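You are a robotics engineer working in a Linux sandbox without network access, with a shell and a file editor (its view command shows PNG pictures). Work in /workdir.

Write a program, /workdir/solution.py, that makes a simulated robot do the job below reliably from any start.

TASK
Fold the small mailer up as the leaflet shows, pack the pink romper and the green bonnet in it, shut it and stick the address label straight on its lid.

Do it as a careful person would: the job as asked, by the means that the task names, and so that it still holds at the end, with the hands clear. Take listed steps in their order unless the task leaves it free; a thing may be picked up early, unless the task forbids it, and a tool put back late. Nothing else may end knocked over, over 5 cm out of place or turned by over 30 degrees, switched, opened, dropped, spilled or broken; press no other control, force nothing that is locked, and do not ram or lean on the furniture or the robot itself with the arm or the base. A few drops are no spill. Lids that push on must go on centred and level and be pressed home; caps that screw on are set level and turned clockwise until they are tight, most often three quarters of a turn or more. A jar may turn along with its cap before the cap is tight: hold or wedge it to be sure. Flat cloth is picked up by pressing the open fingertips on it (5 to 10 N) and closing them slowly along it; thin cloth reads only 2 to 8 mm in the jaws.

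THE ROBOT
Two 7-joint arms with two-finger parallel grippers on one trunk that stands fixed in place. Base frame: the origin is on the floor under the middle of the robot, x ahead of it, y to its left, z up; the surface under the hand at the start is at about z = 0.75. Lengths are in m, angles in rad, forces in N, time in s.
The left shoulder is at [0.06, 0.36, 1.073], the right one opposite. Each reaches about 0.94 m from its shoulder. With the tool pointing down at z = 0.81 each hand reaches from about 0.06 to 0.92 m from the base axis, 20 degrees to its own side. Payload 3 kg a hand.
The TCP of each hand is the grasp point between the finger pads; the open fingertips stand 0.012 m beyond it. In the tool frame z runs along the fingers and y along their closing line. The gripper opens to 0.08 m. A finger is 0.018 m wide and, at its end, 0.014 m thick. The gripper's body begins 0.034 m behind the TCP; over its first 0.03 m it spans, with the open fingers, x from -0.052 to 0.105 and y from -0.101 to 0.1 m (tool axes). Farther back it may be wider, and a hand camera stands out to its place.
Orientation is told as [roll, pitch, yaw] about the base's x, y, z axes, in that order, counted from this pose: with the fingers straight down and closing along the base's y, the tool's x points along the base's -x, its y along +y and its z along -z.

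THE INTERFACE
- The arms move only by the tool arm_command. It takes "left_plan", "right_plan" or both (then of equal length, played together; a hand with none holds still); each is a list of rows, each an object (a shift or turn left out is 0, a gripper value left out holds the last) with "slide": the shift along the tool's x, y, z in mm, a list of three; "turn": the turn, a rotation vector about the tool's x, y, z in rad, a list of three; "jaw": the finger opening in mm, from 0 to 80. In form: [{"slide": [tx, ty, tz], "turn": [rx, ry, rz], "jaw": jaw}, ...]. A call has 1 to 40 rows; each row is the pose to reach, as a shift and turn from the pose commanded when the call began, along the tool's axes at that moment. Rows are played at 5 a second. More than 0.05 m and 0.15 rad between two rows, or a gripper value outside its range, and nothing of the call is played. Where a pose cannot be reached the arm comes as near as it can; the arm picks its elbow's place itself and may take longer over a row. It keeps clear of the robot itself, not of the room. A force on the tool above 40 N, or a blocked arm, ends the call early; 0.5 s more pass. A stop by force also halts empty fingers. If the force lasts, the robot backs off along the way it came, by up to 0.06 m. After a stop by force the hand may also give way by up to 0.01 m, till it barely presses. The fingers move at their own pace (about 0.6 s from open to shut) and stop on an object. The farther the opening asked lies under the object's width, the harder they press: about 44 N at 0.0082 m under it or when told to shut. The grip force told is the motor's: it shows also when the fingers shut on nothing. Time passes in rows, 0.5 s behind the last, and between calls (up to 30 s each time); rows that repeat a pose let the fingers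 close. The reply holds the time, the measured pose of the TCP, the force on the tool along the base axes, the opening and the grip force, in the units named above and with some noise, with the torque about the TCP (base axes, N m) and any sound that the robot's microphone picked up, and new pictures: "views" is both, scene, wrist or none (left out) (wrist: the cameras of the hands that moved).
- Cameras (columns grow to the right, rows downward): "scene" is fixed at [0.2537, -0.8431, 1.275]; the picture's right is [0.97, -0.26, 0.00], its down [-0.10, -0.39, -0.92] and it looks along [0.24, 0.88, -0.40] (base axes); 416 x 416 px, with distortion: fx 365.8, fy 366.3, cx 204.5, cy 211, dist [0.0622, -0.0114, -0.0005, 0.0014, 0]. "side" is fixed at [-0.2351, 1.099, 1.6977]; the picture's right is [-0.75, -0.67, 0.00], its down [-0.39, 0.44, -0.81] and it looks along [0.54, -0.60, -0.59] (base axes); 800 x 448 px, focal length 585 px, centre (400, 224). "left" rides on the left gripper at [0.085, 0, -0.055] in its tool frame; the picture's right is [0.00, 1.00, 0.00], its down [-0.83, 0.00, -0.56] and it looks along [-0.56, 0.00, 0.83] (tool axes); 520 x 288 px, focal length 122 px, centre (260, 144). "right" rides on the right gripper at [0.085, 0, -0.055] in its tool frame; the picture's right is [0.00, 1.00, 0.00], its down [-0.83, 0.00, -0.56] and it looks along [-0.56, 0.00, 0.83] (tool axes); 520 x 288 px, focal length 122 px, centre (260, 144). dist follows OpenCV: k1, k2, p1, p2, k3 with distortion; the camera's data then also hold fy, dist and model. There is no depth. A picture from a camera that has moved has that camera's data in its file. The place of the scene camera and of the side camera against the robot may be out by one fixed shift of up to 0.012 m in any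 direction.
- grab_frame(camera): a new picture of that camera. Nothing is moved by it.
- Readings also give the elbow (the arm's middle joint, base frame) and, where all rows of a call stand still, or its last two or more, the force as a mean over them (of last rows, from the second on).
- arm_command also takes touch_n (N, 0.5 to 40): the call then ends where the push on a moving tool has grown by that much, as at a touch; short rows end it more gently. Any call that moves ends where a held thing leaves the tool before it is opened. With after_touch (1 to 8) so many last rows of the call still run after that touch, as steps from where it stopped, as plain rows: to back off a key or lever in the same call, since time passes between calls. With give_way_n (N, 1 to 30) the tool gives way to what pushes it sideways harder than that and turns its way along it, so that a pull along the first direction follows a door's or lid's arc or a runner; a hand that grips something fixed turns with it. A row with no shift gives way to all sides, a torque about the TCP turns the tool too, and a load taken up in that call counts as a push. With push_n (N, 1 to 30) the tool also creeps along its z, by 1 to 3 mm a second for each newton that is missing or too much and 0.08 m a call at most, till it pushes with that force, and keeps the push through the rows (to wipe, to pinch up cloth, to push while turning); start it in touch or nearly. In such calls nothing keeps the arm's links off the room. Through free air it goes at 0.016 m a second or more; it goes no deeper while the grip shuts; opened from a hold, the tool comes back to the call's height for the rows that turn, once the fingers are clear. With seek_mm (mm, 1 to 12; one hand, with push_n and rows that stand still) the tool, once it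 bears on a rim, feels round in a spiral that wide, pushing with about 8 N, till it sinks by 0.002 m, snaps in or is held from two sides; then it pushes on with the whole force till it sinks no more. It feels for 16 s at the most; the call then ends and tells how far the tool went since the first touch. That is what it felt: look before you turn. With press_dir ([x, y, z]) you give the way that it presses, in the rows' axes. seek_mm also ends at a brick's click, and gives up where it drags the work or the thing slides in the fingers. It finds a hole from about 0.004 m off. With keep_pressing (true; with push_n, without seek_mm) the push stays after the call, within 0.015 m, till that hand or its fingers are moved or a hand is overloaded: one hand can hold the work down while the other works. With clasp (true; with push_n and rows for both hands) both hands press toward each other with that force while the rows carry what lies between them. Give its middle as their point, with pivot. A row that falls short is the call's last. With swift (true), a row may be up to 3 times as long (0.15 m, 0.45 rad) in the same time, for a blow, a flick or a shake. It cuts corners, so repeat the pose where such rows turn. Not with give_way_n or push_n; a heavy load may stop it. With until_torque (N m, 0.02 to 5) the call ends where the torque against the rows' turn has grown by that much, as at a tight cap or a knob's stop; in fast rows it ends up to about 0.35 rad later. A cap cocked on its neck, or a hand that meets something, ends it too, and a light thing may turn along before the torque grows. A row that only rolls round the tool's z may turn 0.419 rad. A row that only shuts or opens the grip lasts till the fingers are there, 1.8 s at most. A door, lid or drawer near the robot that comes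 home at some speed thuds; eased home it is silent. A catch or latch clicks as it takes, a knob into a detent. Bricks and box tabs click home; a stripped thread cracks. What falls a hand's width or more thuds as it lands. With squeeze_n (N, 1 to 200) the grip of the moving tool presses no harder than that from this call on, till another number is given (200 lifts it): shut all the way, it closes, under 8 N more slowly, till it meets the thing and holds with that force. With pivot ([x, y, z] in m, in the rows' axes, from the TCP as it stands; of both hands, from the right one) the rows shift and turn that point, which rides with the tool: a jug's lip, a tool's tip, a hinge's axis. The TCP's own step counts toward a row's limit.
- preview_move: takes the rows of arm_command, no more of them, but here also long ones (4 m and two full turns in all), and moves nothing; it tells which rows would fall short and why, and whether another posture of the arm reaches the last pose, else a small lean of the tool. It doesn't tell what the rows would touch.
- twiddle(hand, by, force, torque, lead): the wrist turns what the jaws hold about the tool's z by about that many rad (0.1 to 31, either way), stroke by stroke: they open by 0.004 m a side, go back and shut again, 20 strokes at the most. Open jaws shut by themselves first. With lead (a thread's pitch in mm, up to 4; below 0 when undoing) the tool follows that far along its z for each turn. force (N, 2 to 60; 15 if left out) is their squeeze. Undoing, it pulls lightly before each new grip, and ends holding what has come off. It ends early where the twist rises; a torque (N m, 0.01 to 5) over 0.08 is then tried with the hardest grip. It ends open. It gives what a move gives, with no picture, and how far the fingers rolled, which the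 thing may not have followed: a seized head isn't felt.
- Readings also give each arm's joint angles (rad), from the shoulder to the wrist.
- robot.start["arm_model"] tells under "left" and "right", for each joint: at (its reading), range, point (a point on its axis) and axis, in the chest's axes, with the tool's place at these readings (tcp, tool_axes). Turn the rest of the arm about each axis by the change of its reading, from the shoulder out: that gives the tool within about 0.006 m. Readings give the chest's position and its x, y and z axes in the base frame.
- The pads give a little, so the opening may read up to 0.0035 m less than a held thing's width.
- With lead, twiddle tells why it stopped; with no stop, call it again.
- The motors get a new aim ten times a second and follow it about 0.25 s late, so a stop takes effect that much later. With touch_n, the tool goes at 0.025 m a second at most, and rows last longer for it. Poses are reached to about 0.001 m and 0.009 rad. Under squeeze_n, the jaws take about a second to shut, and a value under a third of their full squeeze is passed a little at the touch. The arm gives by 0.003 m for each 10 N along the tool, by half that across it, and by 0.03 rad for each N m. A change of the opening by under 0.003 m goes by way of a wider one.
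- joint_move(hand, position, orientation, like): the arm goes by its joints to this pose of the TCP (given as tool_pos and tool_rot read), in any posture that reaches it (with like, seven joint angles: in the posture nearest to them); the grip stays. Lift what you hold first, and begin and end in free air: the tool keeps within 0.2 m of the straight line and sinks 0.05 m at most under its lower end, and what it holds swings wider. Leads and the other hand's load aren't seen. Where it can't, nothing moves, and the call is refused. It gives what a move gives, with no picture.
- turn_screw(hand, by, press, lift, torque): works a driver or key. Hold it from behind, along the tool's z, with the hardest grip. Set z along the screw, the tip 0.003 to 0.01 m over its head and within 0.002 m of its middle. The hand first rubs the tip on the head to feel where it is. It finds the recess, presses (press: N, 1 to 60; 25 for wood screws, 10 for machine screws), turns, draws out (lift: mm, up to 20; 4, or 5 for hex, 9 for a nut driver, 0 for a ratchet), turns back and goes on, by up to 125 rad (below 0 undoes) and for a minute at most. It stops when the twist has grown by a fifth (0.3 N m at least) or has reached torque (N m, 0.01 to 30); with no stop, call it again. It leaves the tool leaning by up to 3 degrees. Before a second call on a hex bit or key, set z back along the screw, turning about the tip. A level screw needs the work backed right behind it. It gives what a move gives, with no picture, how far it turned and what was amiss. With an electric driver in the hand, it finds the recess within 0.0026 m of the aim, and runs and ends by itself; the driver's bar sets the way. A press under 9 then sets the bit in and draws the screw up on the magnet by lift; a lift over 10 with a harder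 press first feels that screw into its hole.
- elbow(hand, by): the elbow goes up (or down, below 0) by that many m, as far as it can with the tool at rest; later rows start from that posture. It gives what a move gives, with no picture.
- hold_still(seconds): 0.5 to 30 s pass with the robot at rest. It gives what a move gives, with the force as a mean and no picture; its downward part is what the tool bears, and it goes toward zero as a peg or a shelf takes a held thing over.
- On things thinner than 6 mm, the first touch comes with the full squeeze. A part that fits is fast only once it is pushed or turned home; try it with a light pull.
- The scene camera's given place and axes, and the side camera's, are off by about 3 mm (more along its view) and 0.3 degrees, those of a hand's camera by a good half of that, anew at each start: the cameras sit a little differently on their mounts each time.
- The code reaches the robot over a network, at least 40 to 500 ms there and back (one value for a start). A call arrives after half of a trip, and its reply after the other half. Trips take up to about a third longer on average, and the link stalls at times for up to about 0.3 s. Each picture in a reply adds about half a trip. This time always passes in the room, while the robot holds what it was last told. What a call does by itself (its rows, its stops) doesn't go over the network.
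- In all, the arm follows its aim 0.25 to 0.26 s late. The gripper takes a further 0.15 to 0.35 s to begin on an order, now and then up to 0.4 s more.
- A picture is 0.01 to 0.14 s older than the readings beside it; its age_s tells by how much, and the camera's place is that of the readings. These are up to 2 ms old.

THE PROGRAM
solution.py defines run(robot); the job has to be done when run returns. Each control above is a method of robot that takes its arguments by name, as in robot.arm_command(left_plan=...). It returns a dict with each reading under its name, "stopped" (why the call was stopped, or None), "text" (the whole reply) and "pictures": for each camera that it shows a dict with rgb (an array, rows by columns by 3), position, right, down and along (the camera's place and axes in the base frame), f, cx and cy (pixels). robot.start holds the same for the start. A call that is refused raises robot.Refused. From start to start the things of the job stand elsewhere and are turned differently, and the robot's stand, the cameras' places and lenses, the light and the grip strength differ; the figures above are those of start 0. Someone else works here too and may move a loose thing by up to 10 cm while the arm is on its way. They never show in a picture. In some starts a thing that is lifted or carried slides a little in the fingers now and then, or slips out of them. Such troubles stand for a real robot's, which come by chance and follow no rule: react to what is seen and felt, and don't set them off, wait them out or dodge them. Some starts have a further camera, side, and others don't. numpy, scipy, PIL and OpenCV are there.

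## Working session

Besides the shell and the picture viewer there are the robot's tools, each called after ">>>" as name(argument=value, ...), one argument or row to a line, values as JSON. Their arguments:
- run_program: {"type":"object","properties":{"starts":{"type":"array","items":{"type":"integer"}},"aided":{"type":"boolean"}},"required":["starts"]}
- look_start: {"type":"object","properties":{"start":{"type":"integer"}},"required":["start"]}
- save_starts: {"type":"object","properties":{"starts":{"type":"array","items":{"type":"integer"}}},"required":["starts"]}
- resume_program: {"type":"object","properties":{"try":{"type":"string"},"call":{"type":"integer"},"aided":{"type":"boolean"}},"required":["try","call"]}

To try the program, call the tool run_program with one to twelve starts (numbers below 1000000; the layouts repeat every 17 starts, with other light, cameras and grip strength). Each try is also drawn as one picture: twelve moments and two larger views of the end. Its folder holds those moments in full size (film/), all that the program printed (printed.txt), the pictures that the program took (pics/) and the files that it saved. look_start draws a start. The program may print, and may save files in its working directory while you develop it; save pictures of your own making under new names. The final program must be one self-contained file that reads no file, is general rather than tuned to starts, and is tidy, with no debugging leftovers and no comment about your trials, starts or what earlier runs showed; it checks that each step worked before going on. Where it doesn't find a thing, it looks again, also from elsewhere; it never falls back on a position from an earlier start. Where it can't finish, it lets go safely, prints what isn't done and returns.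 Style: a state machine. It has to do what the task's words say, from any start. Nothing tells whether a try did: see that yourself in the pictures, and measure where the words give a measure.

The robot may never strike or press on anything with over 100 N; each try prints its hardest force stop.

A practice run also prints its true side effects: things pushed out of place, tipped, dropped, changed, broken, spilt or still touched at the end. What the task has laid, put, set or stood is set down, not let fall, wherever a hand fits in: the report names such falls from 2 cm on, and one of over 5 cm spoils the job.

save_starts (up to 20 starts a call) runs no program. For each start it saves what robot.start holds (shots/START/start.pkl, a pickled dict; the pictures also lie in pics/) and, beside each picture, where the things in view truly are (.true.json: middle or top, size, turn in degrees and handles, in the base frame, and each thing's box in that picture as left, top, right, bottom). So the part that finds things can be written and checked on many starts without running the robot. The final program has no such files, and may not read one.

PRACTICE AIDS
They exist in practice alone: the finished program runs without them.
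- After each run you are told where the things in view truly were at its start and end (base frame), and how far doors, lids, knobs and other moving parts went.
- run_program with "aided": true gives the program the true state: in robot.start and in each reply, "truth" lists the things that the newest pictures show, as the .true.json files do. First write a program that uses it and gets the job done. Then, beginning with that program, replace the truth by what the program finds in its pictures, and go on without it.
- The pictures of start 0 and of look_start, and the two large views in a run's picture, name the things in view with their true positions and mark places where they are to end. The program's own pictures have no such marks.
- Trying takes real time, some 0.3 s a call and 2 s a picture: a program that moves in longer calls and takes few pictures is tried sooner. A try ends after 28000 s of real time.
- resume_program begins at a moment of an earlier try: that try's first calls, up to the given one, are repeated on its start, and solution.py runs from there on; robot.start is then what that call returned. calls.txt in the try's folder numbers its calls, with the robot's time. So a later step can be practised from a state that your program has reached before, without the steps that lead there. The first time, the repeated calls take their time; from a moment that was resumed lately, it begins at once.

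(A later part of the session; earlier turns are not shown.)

```bash
cd /workdir; ls; wc -l src/*.py dev/harness.py build.py; cat src/a_geometry.py src/b_arms.py
```

```text
build.py
clear.py
dev
ik.py
mock.py
mont.py
pics
runs
shots
solution.py
src
start0
t1.py
t10.py
t11.py
t12.py
t13.py
t14.py
t15.py
t16.py
t17.py
t18.py
t19.py
t2.py
t20.py
t21.py
t22.py
t23.py
t24.py
t25.py
t26.py
t3.py
t4.py
t5.py
t6.py
t7.py
t8.py
t9.py
tr.sh
v
vis.py
  170 src/a_geometry.py
  159 src/b_arms.py
  123 src/c_views.py
  154 src/d_fit.py
  103 src/e_things.py
   70 src/f_eyes.py
  143 src/g_paths.py
  346 src/h_job.py
  243 src/i_job2.py
  161 dev/harness.py
   18 build.py
 1690 total
"""Fold the small mailer, pack the romper and the bonnet, shut it and stick the address label on its lid.

Lengths are in mm and angles in degrees, except where the robot's own interface is called.
Every path is written for the left hand, in the frame of the thing that it works on, and is mirrored for the right.
"""
import math
from typing import NamedTuple, Optional

import cv2
import numpy as np
from scipy.spatial.transform import Rotation

# ---------------------------------------------------------------------------------------------------- geometry

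LEFT, RIGHT = 1, -1
SIDE = {LEFT: 'left', RIGHT: 'right'}
TABLE = 750.0
DOWN = np.diag([-1.0, 1.0, -1.0])
FINGERTIP = (0, 0, 12)


def sin(angle):
    return math.sin(math.radians(angle))


def cos(angle):
    return math.cos(math.radians(angle))


def heading(x, y):
    return math.degrees(math.atan2(y, x))


def rot(axis, angle):
    if isinstance(axis, str):
        axis = np.eye(3)['xyz'.index(axis)]
    return Rotation.from_rotvec(np.asarray(axis, float) * math.radians(angle)).as_matrix()


def attitude(yaw=0.0, lean=0.0, tilt=0.0):
    """Tool axes of a hand that points down. Its top leans toward the robot and tilts toward its own side."""
    return rot('x', -tilt) @ rot('y', -lean) @ rot('z', yaw) @ DOWN


class Pose(NamedTuple):
    """A pose of a hand. With no jaw opening, the last one is kept."""
    tcp: np.ndarray
    axes: np.ndarray
    jaw: Optional[float] = None

    def shifted(self, x=0.0, y=0.0, z=0.0):
        return self._replace(tcp=self.tcp + (x, y, z))

    def opened(self, jaw):
        return self._replace(jaw=jaw)

    def turned(self, turn, centre):
        return Pose(centre + turn @ (self.tcp - centre), turn @ self.axes, self.jaw)

    def point(self, tip=FINGERTIP):
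        return self.tcp + self.axes @ tip


def tip_at(point, axes, jaw=None, tip=FINGERTIP):
    """The pose that puts the tool's point `tip` at `point`."""
    return Pose(np.asarray(point, float) - axes @ tip, axes, jaw)


def against(point, normal, axes, jaw=0.0, finger=0):
    """The pose that sets the leading corner of the shut fingertips, or of one finger (+1, -1), on a face."""
    across = (finger * (jaw / 2 + 1.3), finger * (jaw / 2 + 15)) if finger else (-15, 15)
    corners = np.array([(x, y, 12.0) for x in (-9, 9) for y in across])
    height = corners @ axes.T @ normal
    share = np.exp((height.min() - height) / 2.5)
    share /= share.sum()
    return tip_at(point + np.asarray(normal) * (share @ height - height.min()), axes, jaw, share @ corners)


class Frame:
    """A level frame on the table, given in the robot's base frame."""

    def __init__(self, x=0.0, y=0.0, yaw=0.0):
        self.x, self.y, self.yaw = x, y, yaw

    @property
    def origin(self):
        return np.array([self.x, self.y, TABLE])

    @property
    def axes(self):
        return rot('z', self.yaw)

    def to_base(self, points):
        return self.origin + np.asarray(points, float) @ self.axes.T

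    def from_base(self, points):
        return (np.asarray(points, float) - self.origin) @ self.axes

    def pose_to_base(self, side, pose):
        mirror = np.diag([1.0, side, 1.0])
        return Pose(self.to_base(mirror @ pose.tcp), self.axes @ mirror @ pose.axes @ mirror, pose.jaw)

    def pose_from_base(self, side, pose):
        mirror = np.diag([1.0, side, 1.0])
        return Pose(mirror @ self.from_base(pose.tcp), mirror @ self.axes.T @ pose.axes @ mirror, pose.jaw)


# -------------------------------------------------------------------------------------------------- the mailer
# Its frame lies under the middle of its floor, with x toward the lid.

CARD = 2.5
HALF_DEPTH, HALF_WIDTH, WALL, LID, TUCK = 48.5, 103.3, 65.0, 93.5, 59.0
FRONT_EDGE = -HALF_DEPTH - WALL


def rectangle(x0, x1, y0, y1):
    return [(x0, y0), (x1, y0), (x1, y1), (x0, y1)]


def blank_panels():
    """name: (parent, a point on the hinge, outward direction, outline), all as the blank lies flat."""
    notch = [(-113.5, 10.5), (-106, 7.5), (-103, 0), (-106, -7.5), (-113.5, -10.5)]
    corner = [(246, 87), (256, 84.3), (263.3, 77), (266, 67)]
    ear = [(51.5, 100), (111, 100), (111, 119), (95.5, 144), (54.5, 144), (51.5, 140)]
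    wing = [(115, 91.5), (200, 91.5), (181, 147.5), (156, 147.5), (141, 135.5), (128, 121), (119.5, 106.5)]
    panels = {
        'floor': (None, (0, 0), (1, 0), rectangle(-48.5, 48.5, -103.3, 103.3)),
        'front': ('floor', (-48.5, 0), (-1, 0), [(-48.5, -100), (-48.5, 100), (-113.5, 100), *notch, (-113.5, -100)]),
        'back': ('floor', (48.5, 0), (1, 0), rectangle(48.5, 113.5, -100, 100)),
        'lid': ('back', (113.5, 0), (1, 0), rectangle(113.5, 207, -91.5, 91.5)),
        'tuck': ('lid', (207, 0), (1, 0), [(207, 87), *corner, *[(x, -y) for x, y in corner[::-1]], (207, -87)]),
    }
    for side, word in SIDE.items():
        for name, parent, hinge, outline in (
                ('front ear', 'front', 100, [(-x, y) for x, y in ear]),
                ('back ear', 'back', 100, ear),
                ('wing', 'lid', 91.5, wing),
                ('outer', 'floor', 103.3, rectangle(-49.5, 49.5, 103.3, 168.3)),
                ('top', word + ' outer', 168.3, rectangle(-45.5, 45.5, 168.3, 175.3)),
                ('inner', word + ' top', 175.3, [(-45.5, 175.3), (45.5, 175.3), (42.5, 238.5), (-42.5, 238.5)])):
            panels[f'{word} {name}'] = (parent, (0, side * hinge), (0, side), [(x, side * y) for x, y in outline])
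    return panels


PANELS = blank_panels()


class Mailer(Frame):
    """Where the mailer is and how far each crease is folded. 'floor' is its rocking back about the back crease."""

    def __init__(self, x=0.0, y=0.0, yaw=0.0, folds=()):
        super().__init__(x, y, yaw)
        self.folds = {**dict.fromkeys(PANELS, 0.0), **dict(folds)}

    def copy(self):
        return Mailer(self.x, self.y, self.yaw, self.folds)

    def panel_places(self):
        """name: (turn, shift), which carry a point of the flat blank to its place in the base frame."""
        places = {None: (self.axes, self.origin)}
        for name, (parent, hinge, outward, _) in PANELS.items():
            if parent is None:
                fold, hinge = rot('y', self.folds[name]), (HALF_DEPTH, 0)
            else:
                fold = rot((outward[1], -outward[0], 0), self.folds[name])
            pivot = np.array([*hinge, CARD / 2])
            turn, shift = places[parent]
            places[name] = (turn @ fold, turn @ (pivot - fold @ pivot) + shift)
        del places[None]
        return places
# ---------------------------------------------------------------------------------------------------- the arms

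HOME = Pose(np.array([520.0, 220.0, 270.0]), attitude())
HOME_JOINTS = [0.15, 0.05, 0.15, 2.25, 0.0, 0.85, 0.3]
BASE = Frame()


class Trouble(Exception):
    """A step did not go as it should."""


class Arms:
    """Moves the hands along poses given in `frame`, and reads what they feel."""

    def __init__(self, robot):
        self.robot, self.reply, self.frame = robot, robot.start, BASE
        self.aims = {side: self.measured(side)._replace(jaw=min(80.0, self.width(side))) for side in SIDE}
        self.pressing, self.heard = set(), set()

    def reading(self, side, name):
        return np.array(self.reply[f'{SIDE[side]}_{name}'], float)

    def measured(self, side):
        axes = Rotation.from_euler('xyz', self.reading(side, 'tool_rot')).as_matrix() @ DOWN
        return Pose(self.reading(side, 'tool_pos') * 1000, axes)

    def resync(self, side):
        self.aims[side] = self.measured(side).opened(self.aims[side].jaw)

    def aimed(self, side):
        return self.frame.pose_from_base(side, self.aims[side])

    def actual(self, side):
        return self.frame.pose_from_base(side, self.measured(side))

    def width(self, side):
        return float(self.reading(side, 'width')) * 1000

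    def force(self, side):
        return self.reading(side, 'wrist_force') @ self.frame.axes * (1, side, 1)

    def downward(self, side):
        return (-self.aims[side].axes[2]).tolist()

    def rows(self, side, poses, step, turn):
        """The path through the poses, in the base frame, cut into rows that are short enough."""
        last, rows = self.aims[side], []
        for pose in poses:
            pose = self.frame.pose_to_base(side, pose.opened(last.jaw) if pose.jaw is None else pose)
            shift, spin = pose.tcp - last.tcp, Rotation.from_matrix(last.axes.T @ pose.axes).as_rotvec()
            count = math.ceil(max(1, np.linalg.norm(shift) / step, math.degrees(np.linalg.norm(spin)) / turn) - 1e-3)
            for k in np.arange(1, count + 1) / count:
                rows.append(Pose(last.tcp + shift * k, last.axes @ Rotation.from_rotvec(spin * k).as_matrix(), pose.jaw))
            last = pose
        return rows or [last]

    def plans(self, paths):
        plans = {}
        for side, rows in paths.items():
            tcp, axes, _ = self.aims[side]
            plans[SIDE[side] + '_plan'] = [
                {'slide': ((row.tcp - tcp) @ axes).round(3).tolist(),
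                 'turn': Rotation.from_matrix(axes.T @ row.axes).as_rotvec().round(5).tolist(),
                 'jaw': float(np.clip(row.jaw, 0, 80))} for row in rows]
        return plans

    def play(self, paths, **options):
        """One call. Tells how it ended: None, 'touch', or 'slip' where the robot missed a thing in its jaws."""
        try:
            self.reply = self.robot.arm_command(**self.plans(paths), **options)
        except self.robot.Refused as refusal:
            raise Trouble(f'a move was refused: {refusal}') from None
        self.pressing -= set(paths)
        if 'click' in self.reply['text']:
            self.heard.add('click')
        self.aims.update({side: rows[-1] for side, rows in paths.items()})
        stop, short = self.reply['stopped'], 'out of reach' in self.reply['text']
        for side in SIDE:
            if stop or short or (side in paths and 'push_n' in options):
                self.resync(side)
        if short:
            raise Trouble('a hand could not reach its place')
        if not stop:
            return None
        if 'as much as was asked' in stop:
            return 'touch'
        if 'left the tool' in stop:
            return 'slip'
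        raise Trouble(stop)

    def move_both(self, paths, step=45.0, turn=8.0, settle=0, **options):
        """Plays a path for each hand named, then `settle` rows at rest. Tells whether a touch ended it."""
        paths = {side: self.rows(side, poses, step, turn) for side, poses in paths.items()}
        count = max(map(len, paths.values())) + settle
        paths = {side: rows + rows[-1:] * (count - len(rows)) for side, rows in paths.items()}
        others = {side: [self.aims[side]] for side in SIDE if side not in paths and side not in self.pressing}
        done = slips = 0
        while done < count:
            part = {side: rows[done:done + 40] for side, rows in paths.items()}
            ending = self.play(part, **options)
            if ending == 'touch':
                return True
            if ending is None:
                done += 40
                continue
            slips += 1
            if slips > 3:
                raise Trouble('the grip keeps giving way')
            done += int(np.argmin(sum(self.distances(side, rows) for side, rows in part.items())))
            if others:
                self.play(others)
        return False

    def distances(self, side, rows):
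        tcp, width = self.measured(side).tcp, self.width(side)
        return np.array([np.linalg.norm(row.tcp - tcp) + 0.3 * abs(row.jaw - width) for row in rows])

    def move(self, side, *poses, **how):
        return self.move_both({side: poses}, **how)

    def shift(self, side, *shifts, **how):
        here = self.aimed(side)
        return self.move(side, *[here.shifted(*shift) for shift in shifts], **how)

    def jaws(self, side, *openings, **how):
        here = self.aimed(side)
        return self.move(side, *[here.opened(jaw) for jaw in openings], **how)

    def pin(self, side, force):
        """Presses straight down, and goes on pressing until this hand is moved again."""
        self.move(side, settle=4, push_n=force, keep_pressing=True, press_dir=self.downward(side))
        self.pressing.add(side)
        if self.force(side)[2] < force / 2:
            raise Trouble(f'the {SIDE[side]} hand found nothing to press on')

    def unpin(self, side):
        self.shift(side, (0, 0, 16), settle=2)
        self.resync(side)

    def wait(self, seconds):
        self.reply = self.robot.hold_still(seconds=seconds)

    def reaches(self, side, poses):
        rows = [self.frame.pose_to_base(side, pose.opened(40)) for pose in poses]
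        return 'fall short' not in self.robot.preview_move(**self.plans({side: rows}))['text']

    def home(self, side, pose=HOME):
        """Brings an arm that is in free air to a pose of the base frame, with its elbow up."""
        tcp, axes, _ = BASE.pose_to_base(side, pose)
        try:
            self.reply = self.robot.joint_move(
                hand=SIDE[side], position=(tcp / 1000).round(4).tolist(), like=HOME_JOINTS,
                orientation=Rotation.from_matrix(axes @ DOWN).as_euler('xyz').round(4).tolist())
        except self.robot.Refused as refusal:
            raise Trouble(f'a move was refused: {refusal}') from None
        self.pressing.discard(side)
        self.resync(side)
        if self.reply['stopped']:
            raise Trouble(self.reply['stopped'])
```

```bash
cd /workdir; cat src/g_paths.py
```

```text
# ------------------------------------------------------------------------------- poses of a hand at the mailer

def lookout(x, y, z, jaw=0.0):
    """A pose from which the hand's camera looks straight down."""
    return tip_at((x, y, z), attitude(lean=-30), jaw)


def flap_hook(way, gap, z):
    """Shut fingertips at the side flap's back edge (way 1) or front edge (way -1), `gap` short of it."""
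    return against(np.array([way * (44.3 + gap), 200, z]), np.array([way, 0, 0]), attitude(yaw=60))


def floor_pin(x, z, lean):
    return tip_at((x, 45, z), attitude(lean=lean), 80, (-9, 0, 12))


def flap_pin(rocked):
    """Open fingertips on the side flap, which rocks with the floor about the back crease."""
    return tip_at((89 - 89 * cos(rocked), 200, CARD + 89 * sin(rocked)), attitude(-90, 0, 15), 66, (9, 0, 12))


def front_push(crease, angle, depth, radius=None):
    """One finger, `depth` above its end, on the card ahead of the crease at x = `crease`, raised by `angle`."""
    radius = radius or crease - FRONT_EDGE
    point = (crease - radius * cos(angle) - 1.25 * sin(angle), 105, 1.25 + radius * sin(angle) - 1.25 * cos(angle))
    return tip_at(point, attitude(lean=22), 80, (-9, 0, 12 - depth))


def front_nudge(x, z):
    """The open fingers' far faces at `x`: they push straight, one on either side of the middle."""
    return tip_at((x, 0, z), attitude(), 80, (-9, 0, 12))


def back_push(angle, depth, radius, y, lean=0.0):
    """Shut fingers, `depth` above their end, behind the lid and the tuck flap, raised by `angle` with the back wall."""
    point = (HALF_DEPTH + radius * cos(angle) + 1.25 * sin(angle), y, 1.25 + radius * sin(angle) - 1.25 * cos(angle))
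    lean = np.interp(angle, (35, 55, 92, 116), (lean, 0, 0, -12))
    return tip_at(point, attitude(0, lean, 15), 0, (9, 0, 12 - depth))


def wall_grip(angle, radius=38.0, y=70.0, tilt=10.0):
    """Fingers on either side of the front wall, their ends `radius` from its crease."""
    point = (-HALF_DEPTH - radius * cos(angle), y + (radius - 38) * sin(tilt) / cos(tilt), 1.25 + radius * sin(angle))
    return tip_at(point, rot('y', angle - 90) @ attitude(-90, 0, tilt))


def tuck_grip(angle, radius=197.0):
    """Fingers on either side of the tuck flap while it stands in line with the back wall."""
    return tip_at((HALF_DEPTH + radius * cos(angle), 60, 1.25 + radius * sin(angle)),
                  rot('y', 90 - angle) @ attitude(-90, 0, 10))


def ear_face(wall, wall_angle, radius, fold, out, gap=0.0):
    """A point off the outer face of an ear of the back wall (1) or front wall (-1), and the face's normal."""
    up = np.array([wall * cos(wall_angle), 0, sin(wall_angle)])
    inward, side = np.array([-wall * sin(wall_angle), 0, cos(wall_angle)]), np.array([0.0, 1.0, 0.0])
    normal = side * sin(fold) - inward * cos(fold)
    hinge = (wall * HALF_DEPTH, 100, 1.25) + radius * up
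    return hinge + out * (side * cos(fold) + inward * sin(fold)) + (1.25 + gap) * normal, normal


def front_ear_path(wall_angle):
    def finger(fold, out, corner, gap=0):
        return tip_at(ear_face(-1, wall_angle, 29, fold, out, gap)[0], attitude(lean=8), 0, (corner, -15, 12))
    return ([finger(0, 35, -9, gap) for gap in (14, 3)] + [finger(fold, 35, -9) for fold in (5, 15, 35, 55)]
            + [finger(75, 36, -9), finger(90, 42, -9)] + [finger(fold, 26, 9) for fold in (105, 120, 130)])


def back_ear_paths(wall_angle, give):
    """Two strokes: from the side, under the lid's wing, and then from above. The wall gives way to the push."""
    def low(fold, yields=0, out=36, gap=0):
        return against(*ear_face(1, wall_angle + yields * give, 36, fold, out, gap), attitude(83, 21, 55))

    def high(fold, yields=0, out=36, gap=0):
        return against(*ear_face(1, wall_angle + yields * give, 33, fold, out, gap), attitude(10, 22), 80, -1)
    return ([low(0, 0, 58, 14), low(0, 0, 36, 14), low(0, 0, 36, 4), low(4, 10), low(12, 17), low(30, 15),
             low(50, 12), low(70, 6), low(88)],
            [high(45, 0, 56, 10), high(45, 0, 38, 8), high(55, 2), high(70, 4), high(90), high(105, -3),
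             high(120, -5, 34), high(130, -7, 32), high(138, -8, 32)])


def scoop(y, z):
    return tip_at((0, y, z), attitude(90, 0, 38), 0, (9, 0, 12))


def under_flap(angle, yaw, tilt, radius, x):
    """Shut fingertips under the side flap, which is raised by `angle`."""
    gap = 1.25 + (9 * abs(sin(yaw)) + 15 * abs(cos(yaw))) * sin(min(90, angle + tilt))
    point = (x, HALF_WIDTH + radius * cos(angle) + gap * sin(angle), 1.25 + radius * sin(angle) - gap * cos(angle))
    return tip_at(point, attitude(yaw, 0, tilt), 0)


def roller(y, z, jaw):
    """The inner finger's pad at `y`; the other finger stays outside the side wall."""
    return tip_at((-12, y + jaw / 2, z), attitude(), jaw)


def edge_pin(x, z):
    return tip_at((x, 52, z), attitude(lean=5), 40)


class Lid:
    """Places on the lid and its flaps. `tip` is how far the lid has come down from upright."""

    def __init__(self, back_wall):
        self.hinge = np.array([HALF_DEPTH + WALL * cos(back_wall), 0, 1.25 + WALL * sin(back_wall)])

    def point(self, tip, along, out=0.0):
        return self.hinge + (out * cos(tip) - along * sin(tip), 0, along * cos(tip) + out * sin(tip))

    def tuck_face(self, tip, fold, along, gap=0.0):
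        normal = np.array([cos(tip + fold), 0, sin(tip + fold)])
        return self.point(tip, LID) + along * np.array([-normal[2], 0, normal[0]]) + (1.25 + gap) * normal, normal

    def tuck_push(self, fold, gap=0.0):
        return against(*self.tuck_face(0, fold, 46, gap), attitude()).shifted(y=22)

    def wing_push(self, fold, out=42.0, gap=0.0):
        normal = np.array([cos(fold), sin(fold), 0])
        point = self.point(0, 46) + (-out * sin(fold), 91.5 + out * cos(fold), 0) + (1.25 + gap) * normal
        return against(point, normal, attitude(83, 21, 55))

    def front_finger(self, tip, fold, lean, gap=0.0):
        """Astride the ridge between lid and tuck flap, with the front finger on the flap."""
        return tip_at(self.tuck_face(tip, fold, 31, gap)[0], attitude(-90, lean), 46, (0, -24.3, 12))

    def rear_finger(self, tip, lean, jaw, back=31.0, out=0.0):
        """Astride the ridge, with the rear finger on the lid, `back` from the ridge."""
        return tip_at(self.point(tip, LID - back, 1.25 + out), attitude(-90, lean), jaw, (0, jaw / 2 + 1.3, 12))

    def pinch(self, tip, jaw):
        """Astride the ridge, with both fingers on the card: the opening sets the fold of the tuck flap."""
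        return self.rear_finger(tip, tip - math.degrees(math.asin((jaw + 0.5) / 62)), jaw)


def garment_pinch(z):
    """In the garment's frame: the open fingers on its axis, one on the garment and one past its far end."""
    return tip_at((0, 48, z), attitude(), 78)


def label_pinch(y, z, slope, jaw, skew, depth=0.0):
    """The hand at the label's side edge. The point is on the lower finger's pad, `depth` from its end."""
    return tip_at((-31.5, y, z), attitude(0, skew, 90 - slope), jaw, (0, jaw / 2, 12 - depth))
```

```bash
cd /workdir; cat src/h_job.py
```

```text
# ------------------------------------------------------------------------------------------------------ the job

OVERHANG = 15.0
WORK_REACH = 555.0
LID_TOP = 67.5
LABEL_HEIGHT = 75.0


class SidePlan(NamedTuple):
    """How a side is folded: the front wall's angle in the holding hand, the back wall's angle and how much it
    yields, and the line and angle of the roll that lifts the flap off the table."""
    front: float
    back: float
    give: float
    pivot: float
    roll: float


SIDE_PLANS = {RIGHT: SidePlan(78, 80, 1.0, 238, 13.5), LEFT: SidePlan(83, 84, 0.4, 104, 20.5)}


class Job:
    """The state machine. Each state begins and ends with free hands and returns the name of the next."""

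    def __init__(self, robot):
        self.arms = Arms(robot)
        self.eyes = Eyes(robot, self.arms)
        self.box = None
        self.middle = 0.0

    # ---- helpers

    def place_box(self, box):
        self.box = self.arms.frame = box

    def expect(self, side=None, **folds):
        self.box.folds.update(self.named(side, folds))

    def fold(self, side, name):
        return self.box.folds[f'{SIDE[side]} {name}']

    @staticmethod
    def named(side, folds):
        prefix = SIDE[side] + ' ' if side else ''
        return {name if name in PANELS else prefix + name.replace('_', ' '): value for name, value in folds.items()}

    def look(self, side=None, **uncertain):
        """Finds the mailer anew. The creases named are uncertain by so many degrees."""
        self.place_box(self.eyes.mailer(self.box, self.eyes.views(*ALL_CAMERAS), self.named(side, uncertain)))

    def look_from_above(self, side=None, **uncertain):
        for hand in SIDE:
            self.arms.home(hand, HOME._replace(tcp=HOME.tcp + (0, hand * self.box.y / 2, 0)))
        x = max(-20.0, 370 - self.box.x)
        self.arms.move_both({hand: [lookout(x, 190, 215)] for hand in SIDE}, settle=2)
        self.look(side, **uncertain)

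    def hold_wall(self, side, angle, radius=38.0, y=70.0, tilt=10.0, jaw=36):
        """Takes the front wall between the fingers and brings it to `angle`."""
        arms, now = self.arms, self.box.folds['front']
        arms.move(side, wall_grip(now, 160, y, tilt).shifted(x=-10).opened(jaw), wall_grip(now, 78, y, tilt))
        arms.move(side, wall_grip(now, radius, y, tilt), step=15, settle=1)
        arms.jaws(side, 0)
        arms.move(side, wall_grip(angle, radius, y, tilt), step=4, settle=1)
        if not 1.5 < arms.width(side) < 4.5:
            raise Trouble('the front wall is not between the fingers')
        self.expect(front=angle)

    def let_go_wall(self, side, angle, radius=38.0, y=70.0, tilt=10.0, jaw=30):
        pose = wall_grip(angle, radius, y, tilt)
        self.arms.move(side, pose, pose.opened(jaw))
        self.arms.move(side, wall_grip(angle, 82, y, tilt), wall_grip(angle, 150, y, tilt).shifted(x=-15), step=30)

    def carry(self, side, x, y):
        """Slides the mailer, held by its front wall, to a new place and presses it down there."""
        arms, grip = self.arms, wall_grip(self.box.folds['front'])
        arms.shift(side, (0, 0, 2))
        self.place_box(Mailer(x, y, 0.0, self.box.folds))
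        arms.move(side, grip.shifted(z=2), step=20, turn=4)
        arms.move(side, grip.shifted(z=-4), step=2, settle=2)

    # ---- finding the blank

    def survey(self):
        arms, eyes = self.arms, self.eyes
        arms.frame = BASE
        for side in SIDE:
            arms.home(side)
        for x in (470, 600, 380):
            arms.move_both({side: [lookout(x, 170, 260)] for side in SIDE}, settle=2)
            views = eyes.views('left', 'right')
            blank = eyes.blank(views)
            if blank:
                break
        else:
            raise Trouble('the flat mailer is not to be seen')
        self.place_box(blank)
        arms.move_both({side: [lookout(20, 170, 170)] for side in SIDE}, settle=2)
        views += eyes.views(*ALL_CAMERAS)
        arms.move_both({side: [tip_at((70, 200, 150), attitude(60, -10))] for side in SIDE}, settle=2)
        views += eyes.views('left', 'right')
        self.place_box(eyes.calibrate(blank, views))
        eyes.table_edge = find_table_edge(views[:4], self.box)
        if not eyes.table_edge:
            raise Trouble("the table's front edge is not to be seen")
        self.middle = find_free_middle(views, self.work_x(), self.box.y)
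        return 'overhang'

    def work_x(self):
        return min(WORK_REACH, self.eyes.table_edge.x + 335)

    # ---- the front and back walls

    def overhang(self):
        """Slides the blank till its front edge stands out over the table's, where a finger can get under it."""
        arms, edge = self.arms, self.eyes.table_edge
        for _ in range(4):
            start = self.box
            x, y, _ = edge.to_base((-FRONT_EDGE - OVERHANG, edge.from_base(start.origin)[1], 0))
            if -3 < start.x - x < 3 and abs(start.yaw - edge.yaw) < 2:
                return 'crease_back'
            way = 1 if start.x > x - 2 else -1
            arms.move_both({side: [flap_hook(way, 9, 130), flap_hook(way, 9, 30)] for side in SIDE}, settle=2)
            self.look()
            if np.linalg.norm(self.box.origin - start.origin) < 4:
                self.slide_blank(way, Mailer(x, y, edge.yaw))
            arms.move_both({side: [arms.aimed(side).shifted(4 * way, 0, 3), arms.aimed(side).shifted(45, 0, 130)]
                            for side in SIDE}, settle=2)
            self.look()
        raise Trouble("the blank will not stay at the table's edge")

    def slide_blank(self, way, goal):
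        arms, start = self.arms, self.box
        arms.move_both({side: [flap_hook(way, 9, 6)] for side in SIDE}, step=12, settle=1)
        arms.move_both({side: [flap_hook(way, 9, 0.2)] for side in SIDE}, step=1)
        self.place_box(goal)
        begin = {side: goal.pose_from_base(side, start.pose_to_base(side, flap_hook(way, 0, 0.2))) for side in SIDE}
        arms.move_both({side: [begin[side], flap_hook(way, 0, 0.2)] for side in SIDE}, step=4, settle=2)

    def touch_front_edge(self, side, crease):
        """Brings the finger up to the blank's front edge and tells how far that lies from where it was expected."""
        arms, pose = self.arms, front_push(crease, 0, 14)
        arms.move(side, pose.shifted(x=-5), step=15)
        if not arms.move(side, pose.shifted(x=5), step=1, touch_n=2):
            raise Trouble("the blank's front edge was not felt")
        return arms.actual(side).tcp[0] - pose.tcp[0]

    def pusher(self):
        return RIGHT if self.box.y > 20 else LEFT

    def crease_back(self):
        """Pins the back wall and lifts all that lies before it, so that the lid will stand clear of the table."""
        arms, pusher = self.arms, self.pusher()
        start = front_push(HALF_DEPTH, 0, 14)
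        arms.move_both({pusher: [start.shifted(0, 0, 110), start.shifted(-10, 0, 50), start.shifted(-7, 0, 25)],
                        -pusher: [floor_pin(100, 110, -25), floor_pin(100, 60, -25), floor_pin(100, 8, -25)]})
        arms.move(-pusher, floor_pin(100, -2, -25), floor_pin(97, -2, -25), step=2)
        arms.pin(-pusher, 24)
        off = self.touch_front_edge(pusher, HALF_DEPTH)

        def lifted(angle, depth=10, firm=0.0):
            return front_push(HALF_DEPTH, angle, depth).shifted(x=off + firm)
        arms.move(pusher, *[lifted(angle, depth, 1.5) for angle, depth in ((2, 12), (5, 11), (10, 10), (17, 10), (25, 10))],
                  step=8)
        arms.move(pusher, *[lifted(angle, 10, 1) for angle in range(32, 73, 8)], step=15, settle=2)
        arms.move(pusher, lifted(60), lifted(48), lifted(36), lifted(28, 10, -20), step=25)
        arms.unpin(-pusher)
        arms.move(-pusher, floor_pin(80, 90, -30), settle=2)
        self.expect(floor=30, back=30)
        self.look(floor=10, back=10)
        if self.box.folds['back'] < 18:
            raise Trouble('the back crease did not take')
        return 'raise_front'

    def raise_front(self):
        """Pins the floor and folds the front wall far past upright, because card springs back."""
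        arms, pusher = self.arms, self.pusher()
        start = front_push(-HALF_DEPTH, 0, 14)

        def rocking(angle):
            return floor_pin(HALF_DEPTH - 34.5 * cos(angle) + 2.5 * sin(angle), 1.25 + 34.5 * sin(angle) + 1.25 * cos(angle), -30)
        arms.move_both({-pusher: [floor_pin(80, 70, -30), floor_pin(35, 60, -30), rocking(50)],
                        pusher: [start.shifted(-14, 0, 95), start.shifted(-18, 0, 50), start.shifted(-10, 0, 25)]})
        arms.move(-pusher, rocking(30), rocking(15), rocking(5), step=6)
        arms.move(-pusher, floor_pin(14, -2, -30), floor_pin(11, -2, -30), step=2)
        arms.pin(-pusher, 24)
        self.expect(floor=0)
        self.look()
        off = self.touch_front_edge(pusher, -HALF_DEPTH)

        def face(angle, radius=56):
            return front_push(-HALF_DEPTH, angle, 0, radius).shifted(x=off)
        arms.move(pusher, *[front_push(-HALF_DEPTH, angle, depth).shifted(x=off + firm) for angle, depth, firm in
                            ((5, 13, 1.5), (12, 11, 1.5), (25, 9, 1.5), (45, 8, 0.5), (60, 8, 0))], step=4)
        arms.move(pusher, *[face(angle) for angle in (75, 90, 103, 115, 128, 140)], step=8, settle=2)
        arms.wait(22)
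        arms.move(pusher, face(115), face(95), face(70), face(70, 110), step=20)
        arms.shift(pusher, (0, 50, 50))
        arms.unpin(-pusher)
        arms.shift(-pusher, (5, 0, 50), (30, 0, 150), step=25)
        self.expect(front=82, floor=self.box.folds['back'])
        self.look_from_above(floor=15)
        return 'push_in'

    def push_in(self):
        """Pushes the blank back from the table's edge, to where both arms have room."""
        arms, pusher = self.arms, self.pusher()
        way = min(500.0, self.eyes.table_edge.x + 280) - self.box.x
        if way > 10:
            arms.move(pusher, front_nudge(-75, 150), front_nudge(-75, 60), front_nudge(-68, 34))
            arms.move(pusher, front_nudge(way - 38, 34), step=10, settle=1)
            arms.shift(pusher, (-15, 0, 10), (-25, 30, 140))
            self.box.x += way
            self.look_from_above(floor=15)
        return 'raise_back'

    def raise_back(self):
        """Pins the left flap and pushes the back wall far past upright, by the lid's far end."""
        arms, y = self.arms, min(0.0, self.box.y + 75)
        arms.move(LEFT, flap_pin(0).shifted(90, 10, 150), flap_pin(45))
        arms.move(LEFT, flap_pin(30), flap_pin(15), flap_pin(4), step=10)
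        arms.move(LEFT, flap_pin(0).shifted(z=-2), step=2)
        arms.pin(LEFT, 20)
        self.expect(floor=0)
        self.look(front=6, back=6)
        if self.box.folds['front'] < 65:
            raise Trouble('the front wall did not stay up')
        rest, lean = self.box.folds['back'], 8 if self.box.x > 520 else 0
        arms.move(RIGHT, tip_at((150, 90, 230), attitude(), 0), back_push(rest + 14, 0, 250, y, lean),
                  back_push(rest - 4, 20, 228, y, lean))
        arms.move(RIGHT, *[back_push(angle, 20, 217.5, y, lean) for angle in np.linspace(rest - 1, 84, 8)],
                  *[back_push(angle, 0, 196, y) for angle in (92, 100, 108, 116, 124, 132, 138)], step=25)
        arms.move(RIGHT, back_push(144, 0, 196, y), step=8, settle=2)
        arms.wait(25)
        arms.move(RIGHT, *[back_push(angle, 0, 196, y) for angle in (130, 115, 100, 85, 70, 62)],
                  back_push(62, 0, 270, y), step=40)
        arms.shift(RIGHT, (0, 130, 20))
        arms.unpin(LEFT)
        arms.shift(LEFT, (10, 10, 40), (80, 30, 150))
        self.expect(back=79)
        self.look_from_above(front=4, back=8)
        if self.box.folds['back'] < 65:
            raise Trouble('the back wall did not stay up')
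        return 'fold_right'

    # ---- the side walls

    def fold_right(self):
        self.fold_side(RIGHT, self.middle)
        return 'fold_left'

    def fold_left(self):
        self.fold_side(LEFT, float(np.clip(-40, self.middle - 60, self.middle)))
        return 'pack_romper'

    def fold_side(self, side, y):
        """One hand holds the front wall while the other folds the ears in and rolls the side wall over them."""
        arms, holder, plan = self.arms, -side, SIDE_PLANS[side]
        arms.move(side, lookout(0, 230, 260))
        self.hold_wall(holder, plan.front)
        self.carry(holder, self.work_x(), y)
        arms.move(side, lookout(-20, 200, 200), settle=2)
        self.look(back=4)
        arms.home(side)
        self.fold_ears(side, plan)
        self.raise_flap(side, plan)
        arms.move(holder, *[wall_grip(angle).shifted(z=-4) for angle in (84, 87, 90)], step=4, settle=2)
        arms.move(side, roller(135, 121, 20), roller(135, 121, 44), roller(135, 121, 70), step=8, settle=2)
        arms.move(side, roller(121, 120, 70), roller(100, 118, 70), roller(77, 107, 70), step=9, settle=2)
        if side == RIGHT:
            self.let_go_wall(holder, 90)
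            self.hold_back_upright(holder)
        clicked = self.latch(side)
        if side == RIGHT:
            arms.jaws(holder, 60)
            arms.shift(holder, (0, 0, 45), (-60, 80, 45))
        else:
            self.let_go_wall(holder, 90)
        self.expect(side, front=86, back=89, outer=90, top=86, inner=92, front_ear=90, back_ear=90)
        self.look_from_above(side, front=4, back=4, outer=15)
        if not clicked or self.fold(side, 'outer') < 80:
            raise Trouble(f'the {SIDE[side]} wall did not lock')

    def fold_ears(self, side, plan):
        arms, path = self.arms, front_ear_path(plan.front)
        arms.move(side, path[0].shifted(-10, 60, 200), path[0].shifted(-10, 0, 70), path[0])
        arms.move(side, *path[1:], step=8, settle=2)
        arms.wait(18)
        arms.shift(side, (10, 25, 0), (10, 50, 20), (10, 70, 100), step=25)
        low, high = back_ear_paths(plan.back, plan.give)
        arms.move(side, low[0].shifted(-30, 20, 110), low[0].shifted(0, 10, 30), *low[:2])
        arms.move(side, *low[2:], step=8, settle=2)
        arms.wait(6)
        arms.shift(side, (5, 25, 8), (5, 55, 30), (-20, 80, 100), step=25)
        arms.move(side, high[0].shifted(-30, 15, 90), high[0].shifted(-8, 8, 25), *high[:2])
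        arms.move(side, *high[2:], step=8, settle=2)
        arms.wait(18)
        arms.shift(side, (-3, 22, 0), (-8, 45, 12), (-35, 70, 100), step=25, settle=2)
        self.expect(side, front_ear=83, back_ear=83)
        self.look(side, back=5, front_ear=15, back_ear=15)
        if min(self.fold(side, 'front ear'), self.fold(side, 'back ear')) < 55:
            raise Trouble(f'a {SIDE[side]} ear did not stay in')

    def raise_flap(self, side, plan):
        """The holding hand rolls the mailer till the flap is off the table, and lowers it onto the other's fingers."""
        arms, holder, held = self.arms, -side, wall_grip(plan.front)
        inmost = (plan.pivot + 241) * cos(plan.roll) - plan.pivot - 20

        def rolled(*shares):
            return [held.turned(rot('x', -plan.roll * share), np.array([0, plan.pivot, 0])) for share in shares]
        arms.move_both({holder: rolled(0, 0.25, 0.5, 0.75, 1), side: [scoop(245, 170)]}, step=20)
        arms.move(side, scoop(245, 80))
        arms.move(side, scoop(inmost, 80), step=12, settle=1)
        arms.move_both({holder: rolled(*np.linspace(5 / 6, 0, 6)) + [held.shifted(z=-4)],
                        side: [scoop(min(y, inmost), 80) for y in (207, 205, 202, 197, 191, 184, 182)]}, step=12, settle=2)
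        self.expect(side, outer=40, top=7, inner=6)
        self.look(side, outer=20)
        if self.fold(side, 'outer') < 25:
            raise Trouble(f'the {SIDE[side]} flap slipped off the fingers')
        arms.move(side, *[under_flap(*step) for step in (
            (56, 90, 30, 112, -20), (58, 60, 24, 114, -24), (60, 30, 16, 116, -24), (62, 0, 10, 118, -20),
            (72, 0, 0, 118, -14), (80, 0, 0, 120, -14), (90, 0, 0, 120, -14))], step=12, settle=2)

    def hold_back_upright(self, side):
        """The first side only locks with the back wall upright, so this hand takes the tuck flap and sets it so."""
        arms, angle = self.arms, self.box.folds['back']
        arms.move(side, tip_at((-30, 90, 250), attitude(-90, 0, 10), 80), tuck_grip(angle, 250), tuck_grip(angle), settle=1)
        arms.jaws(side, 0)
        if arms.width(side) < 1.5:
            raise Trouble('the tuck flap is not between the fingers')
        arms.move(side, *[tuck_grip(step).shifted(z=-1) for step in np.linspace(angle, 92, 5)[1:]], step=10, settle=2)

    def latch(self, side):
        """Rolls the inner wall down, pinches the side flat and presses its tab home. Tells whether it clicked."""
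        arms = self.arms
        arms.heard.clear()
        arms.move(side, roller(60, 92, 70), roller(52, 70, 70), step=10, settle=2)
        for rest in ((52, 55, 70), (52, 55, 60)), ((54, 40, 60), (54, 40, 54)), ((60, 27, 47),):
            arms.move(side, *[roller(*step) for step in rest], step=8, settle=2)
        arms.move(side, roller(78, 27, 28), step=4, settle=2)
        arms.move(side, roller(100, 27, 0), step=4, settle=5)
        arms.move(side, settle=2, squeeze_n=8)
        arms.move(side, roller(100, 15, 0), step=2, settle=3)
        arms.move(side, roller(100, 19, 0), roller(85, 19, 30), settle=2)
        arms.shift(side, (0, 0, 60), (-20, 60, 130), step=20, squeeze_n=200)
        return 'click' in arms.heard
```

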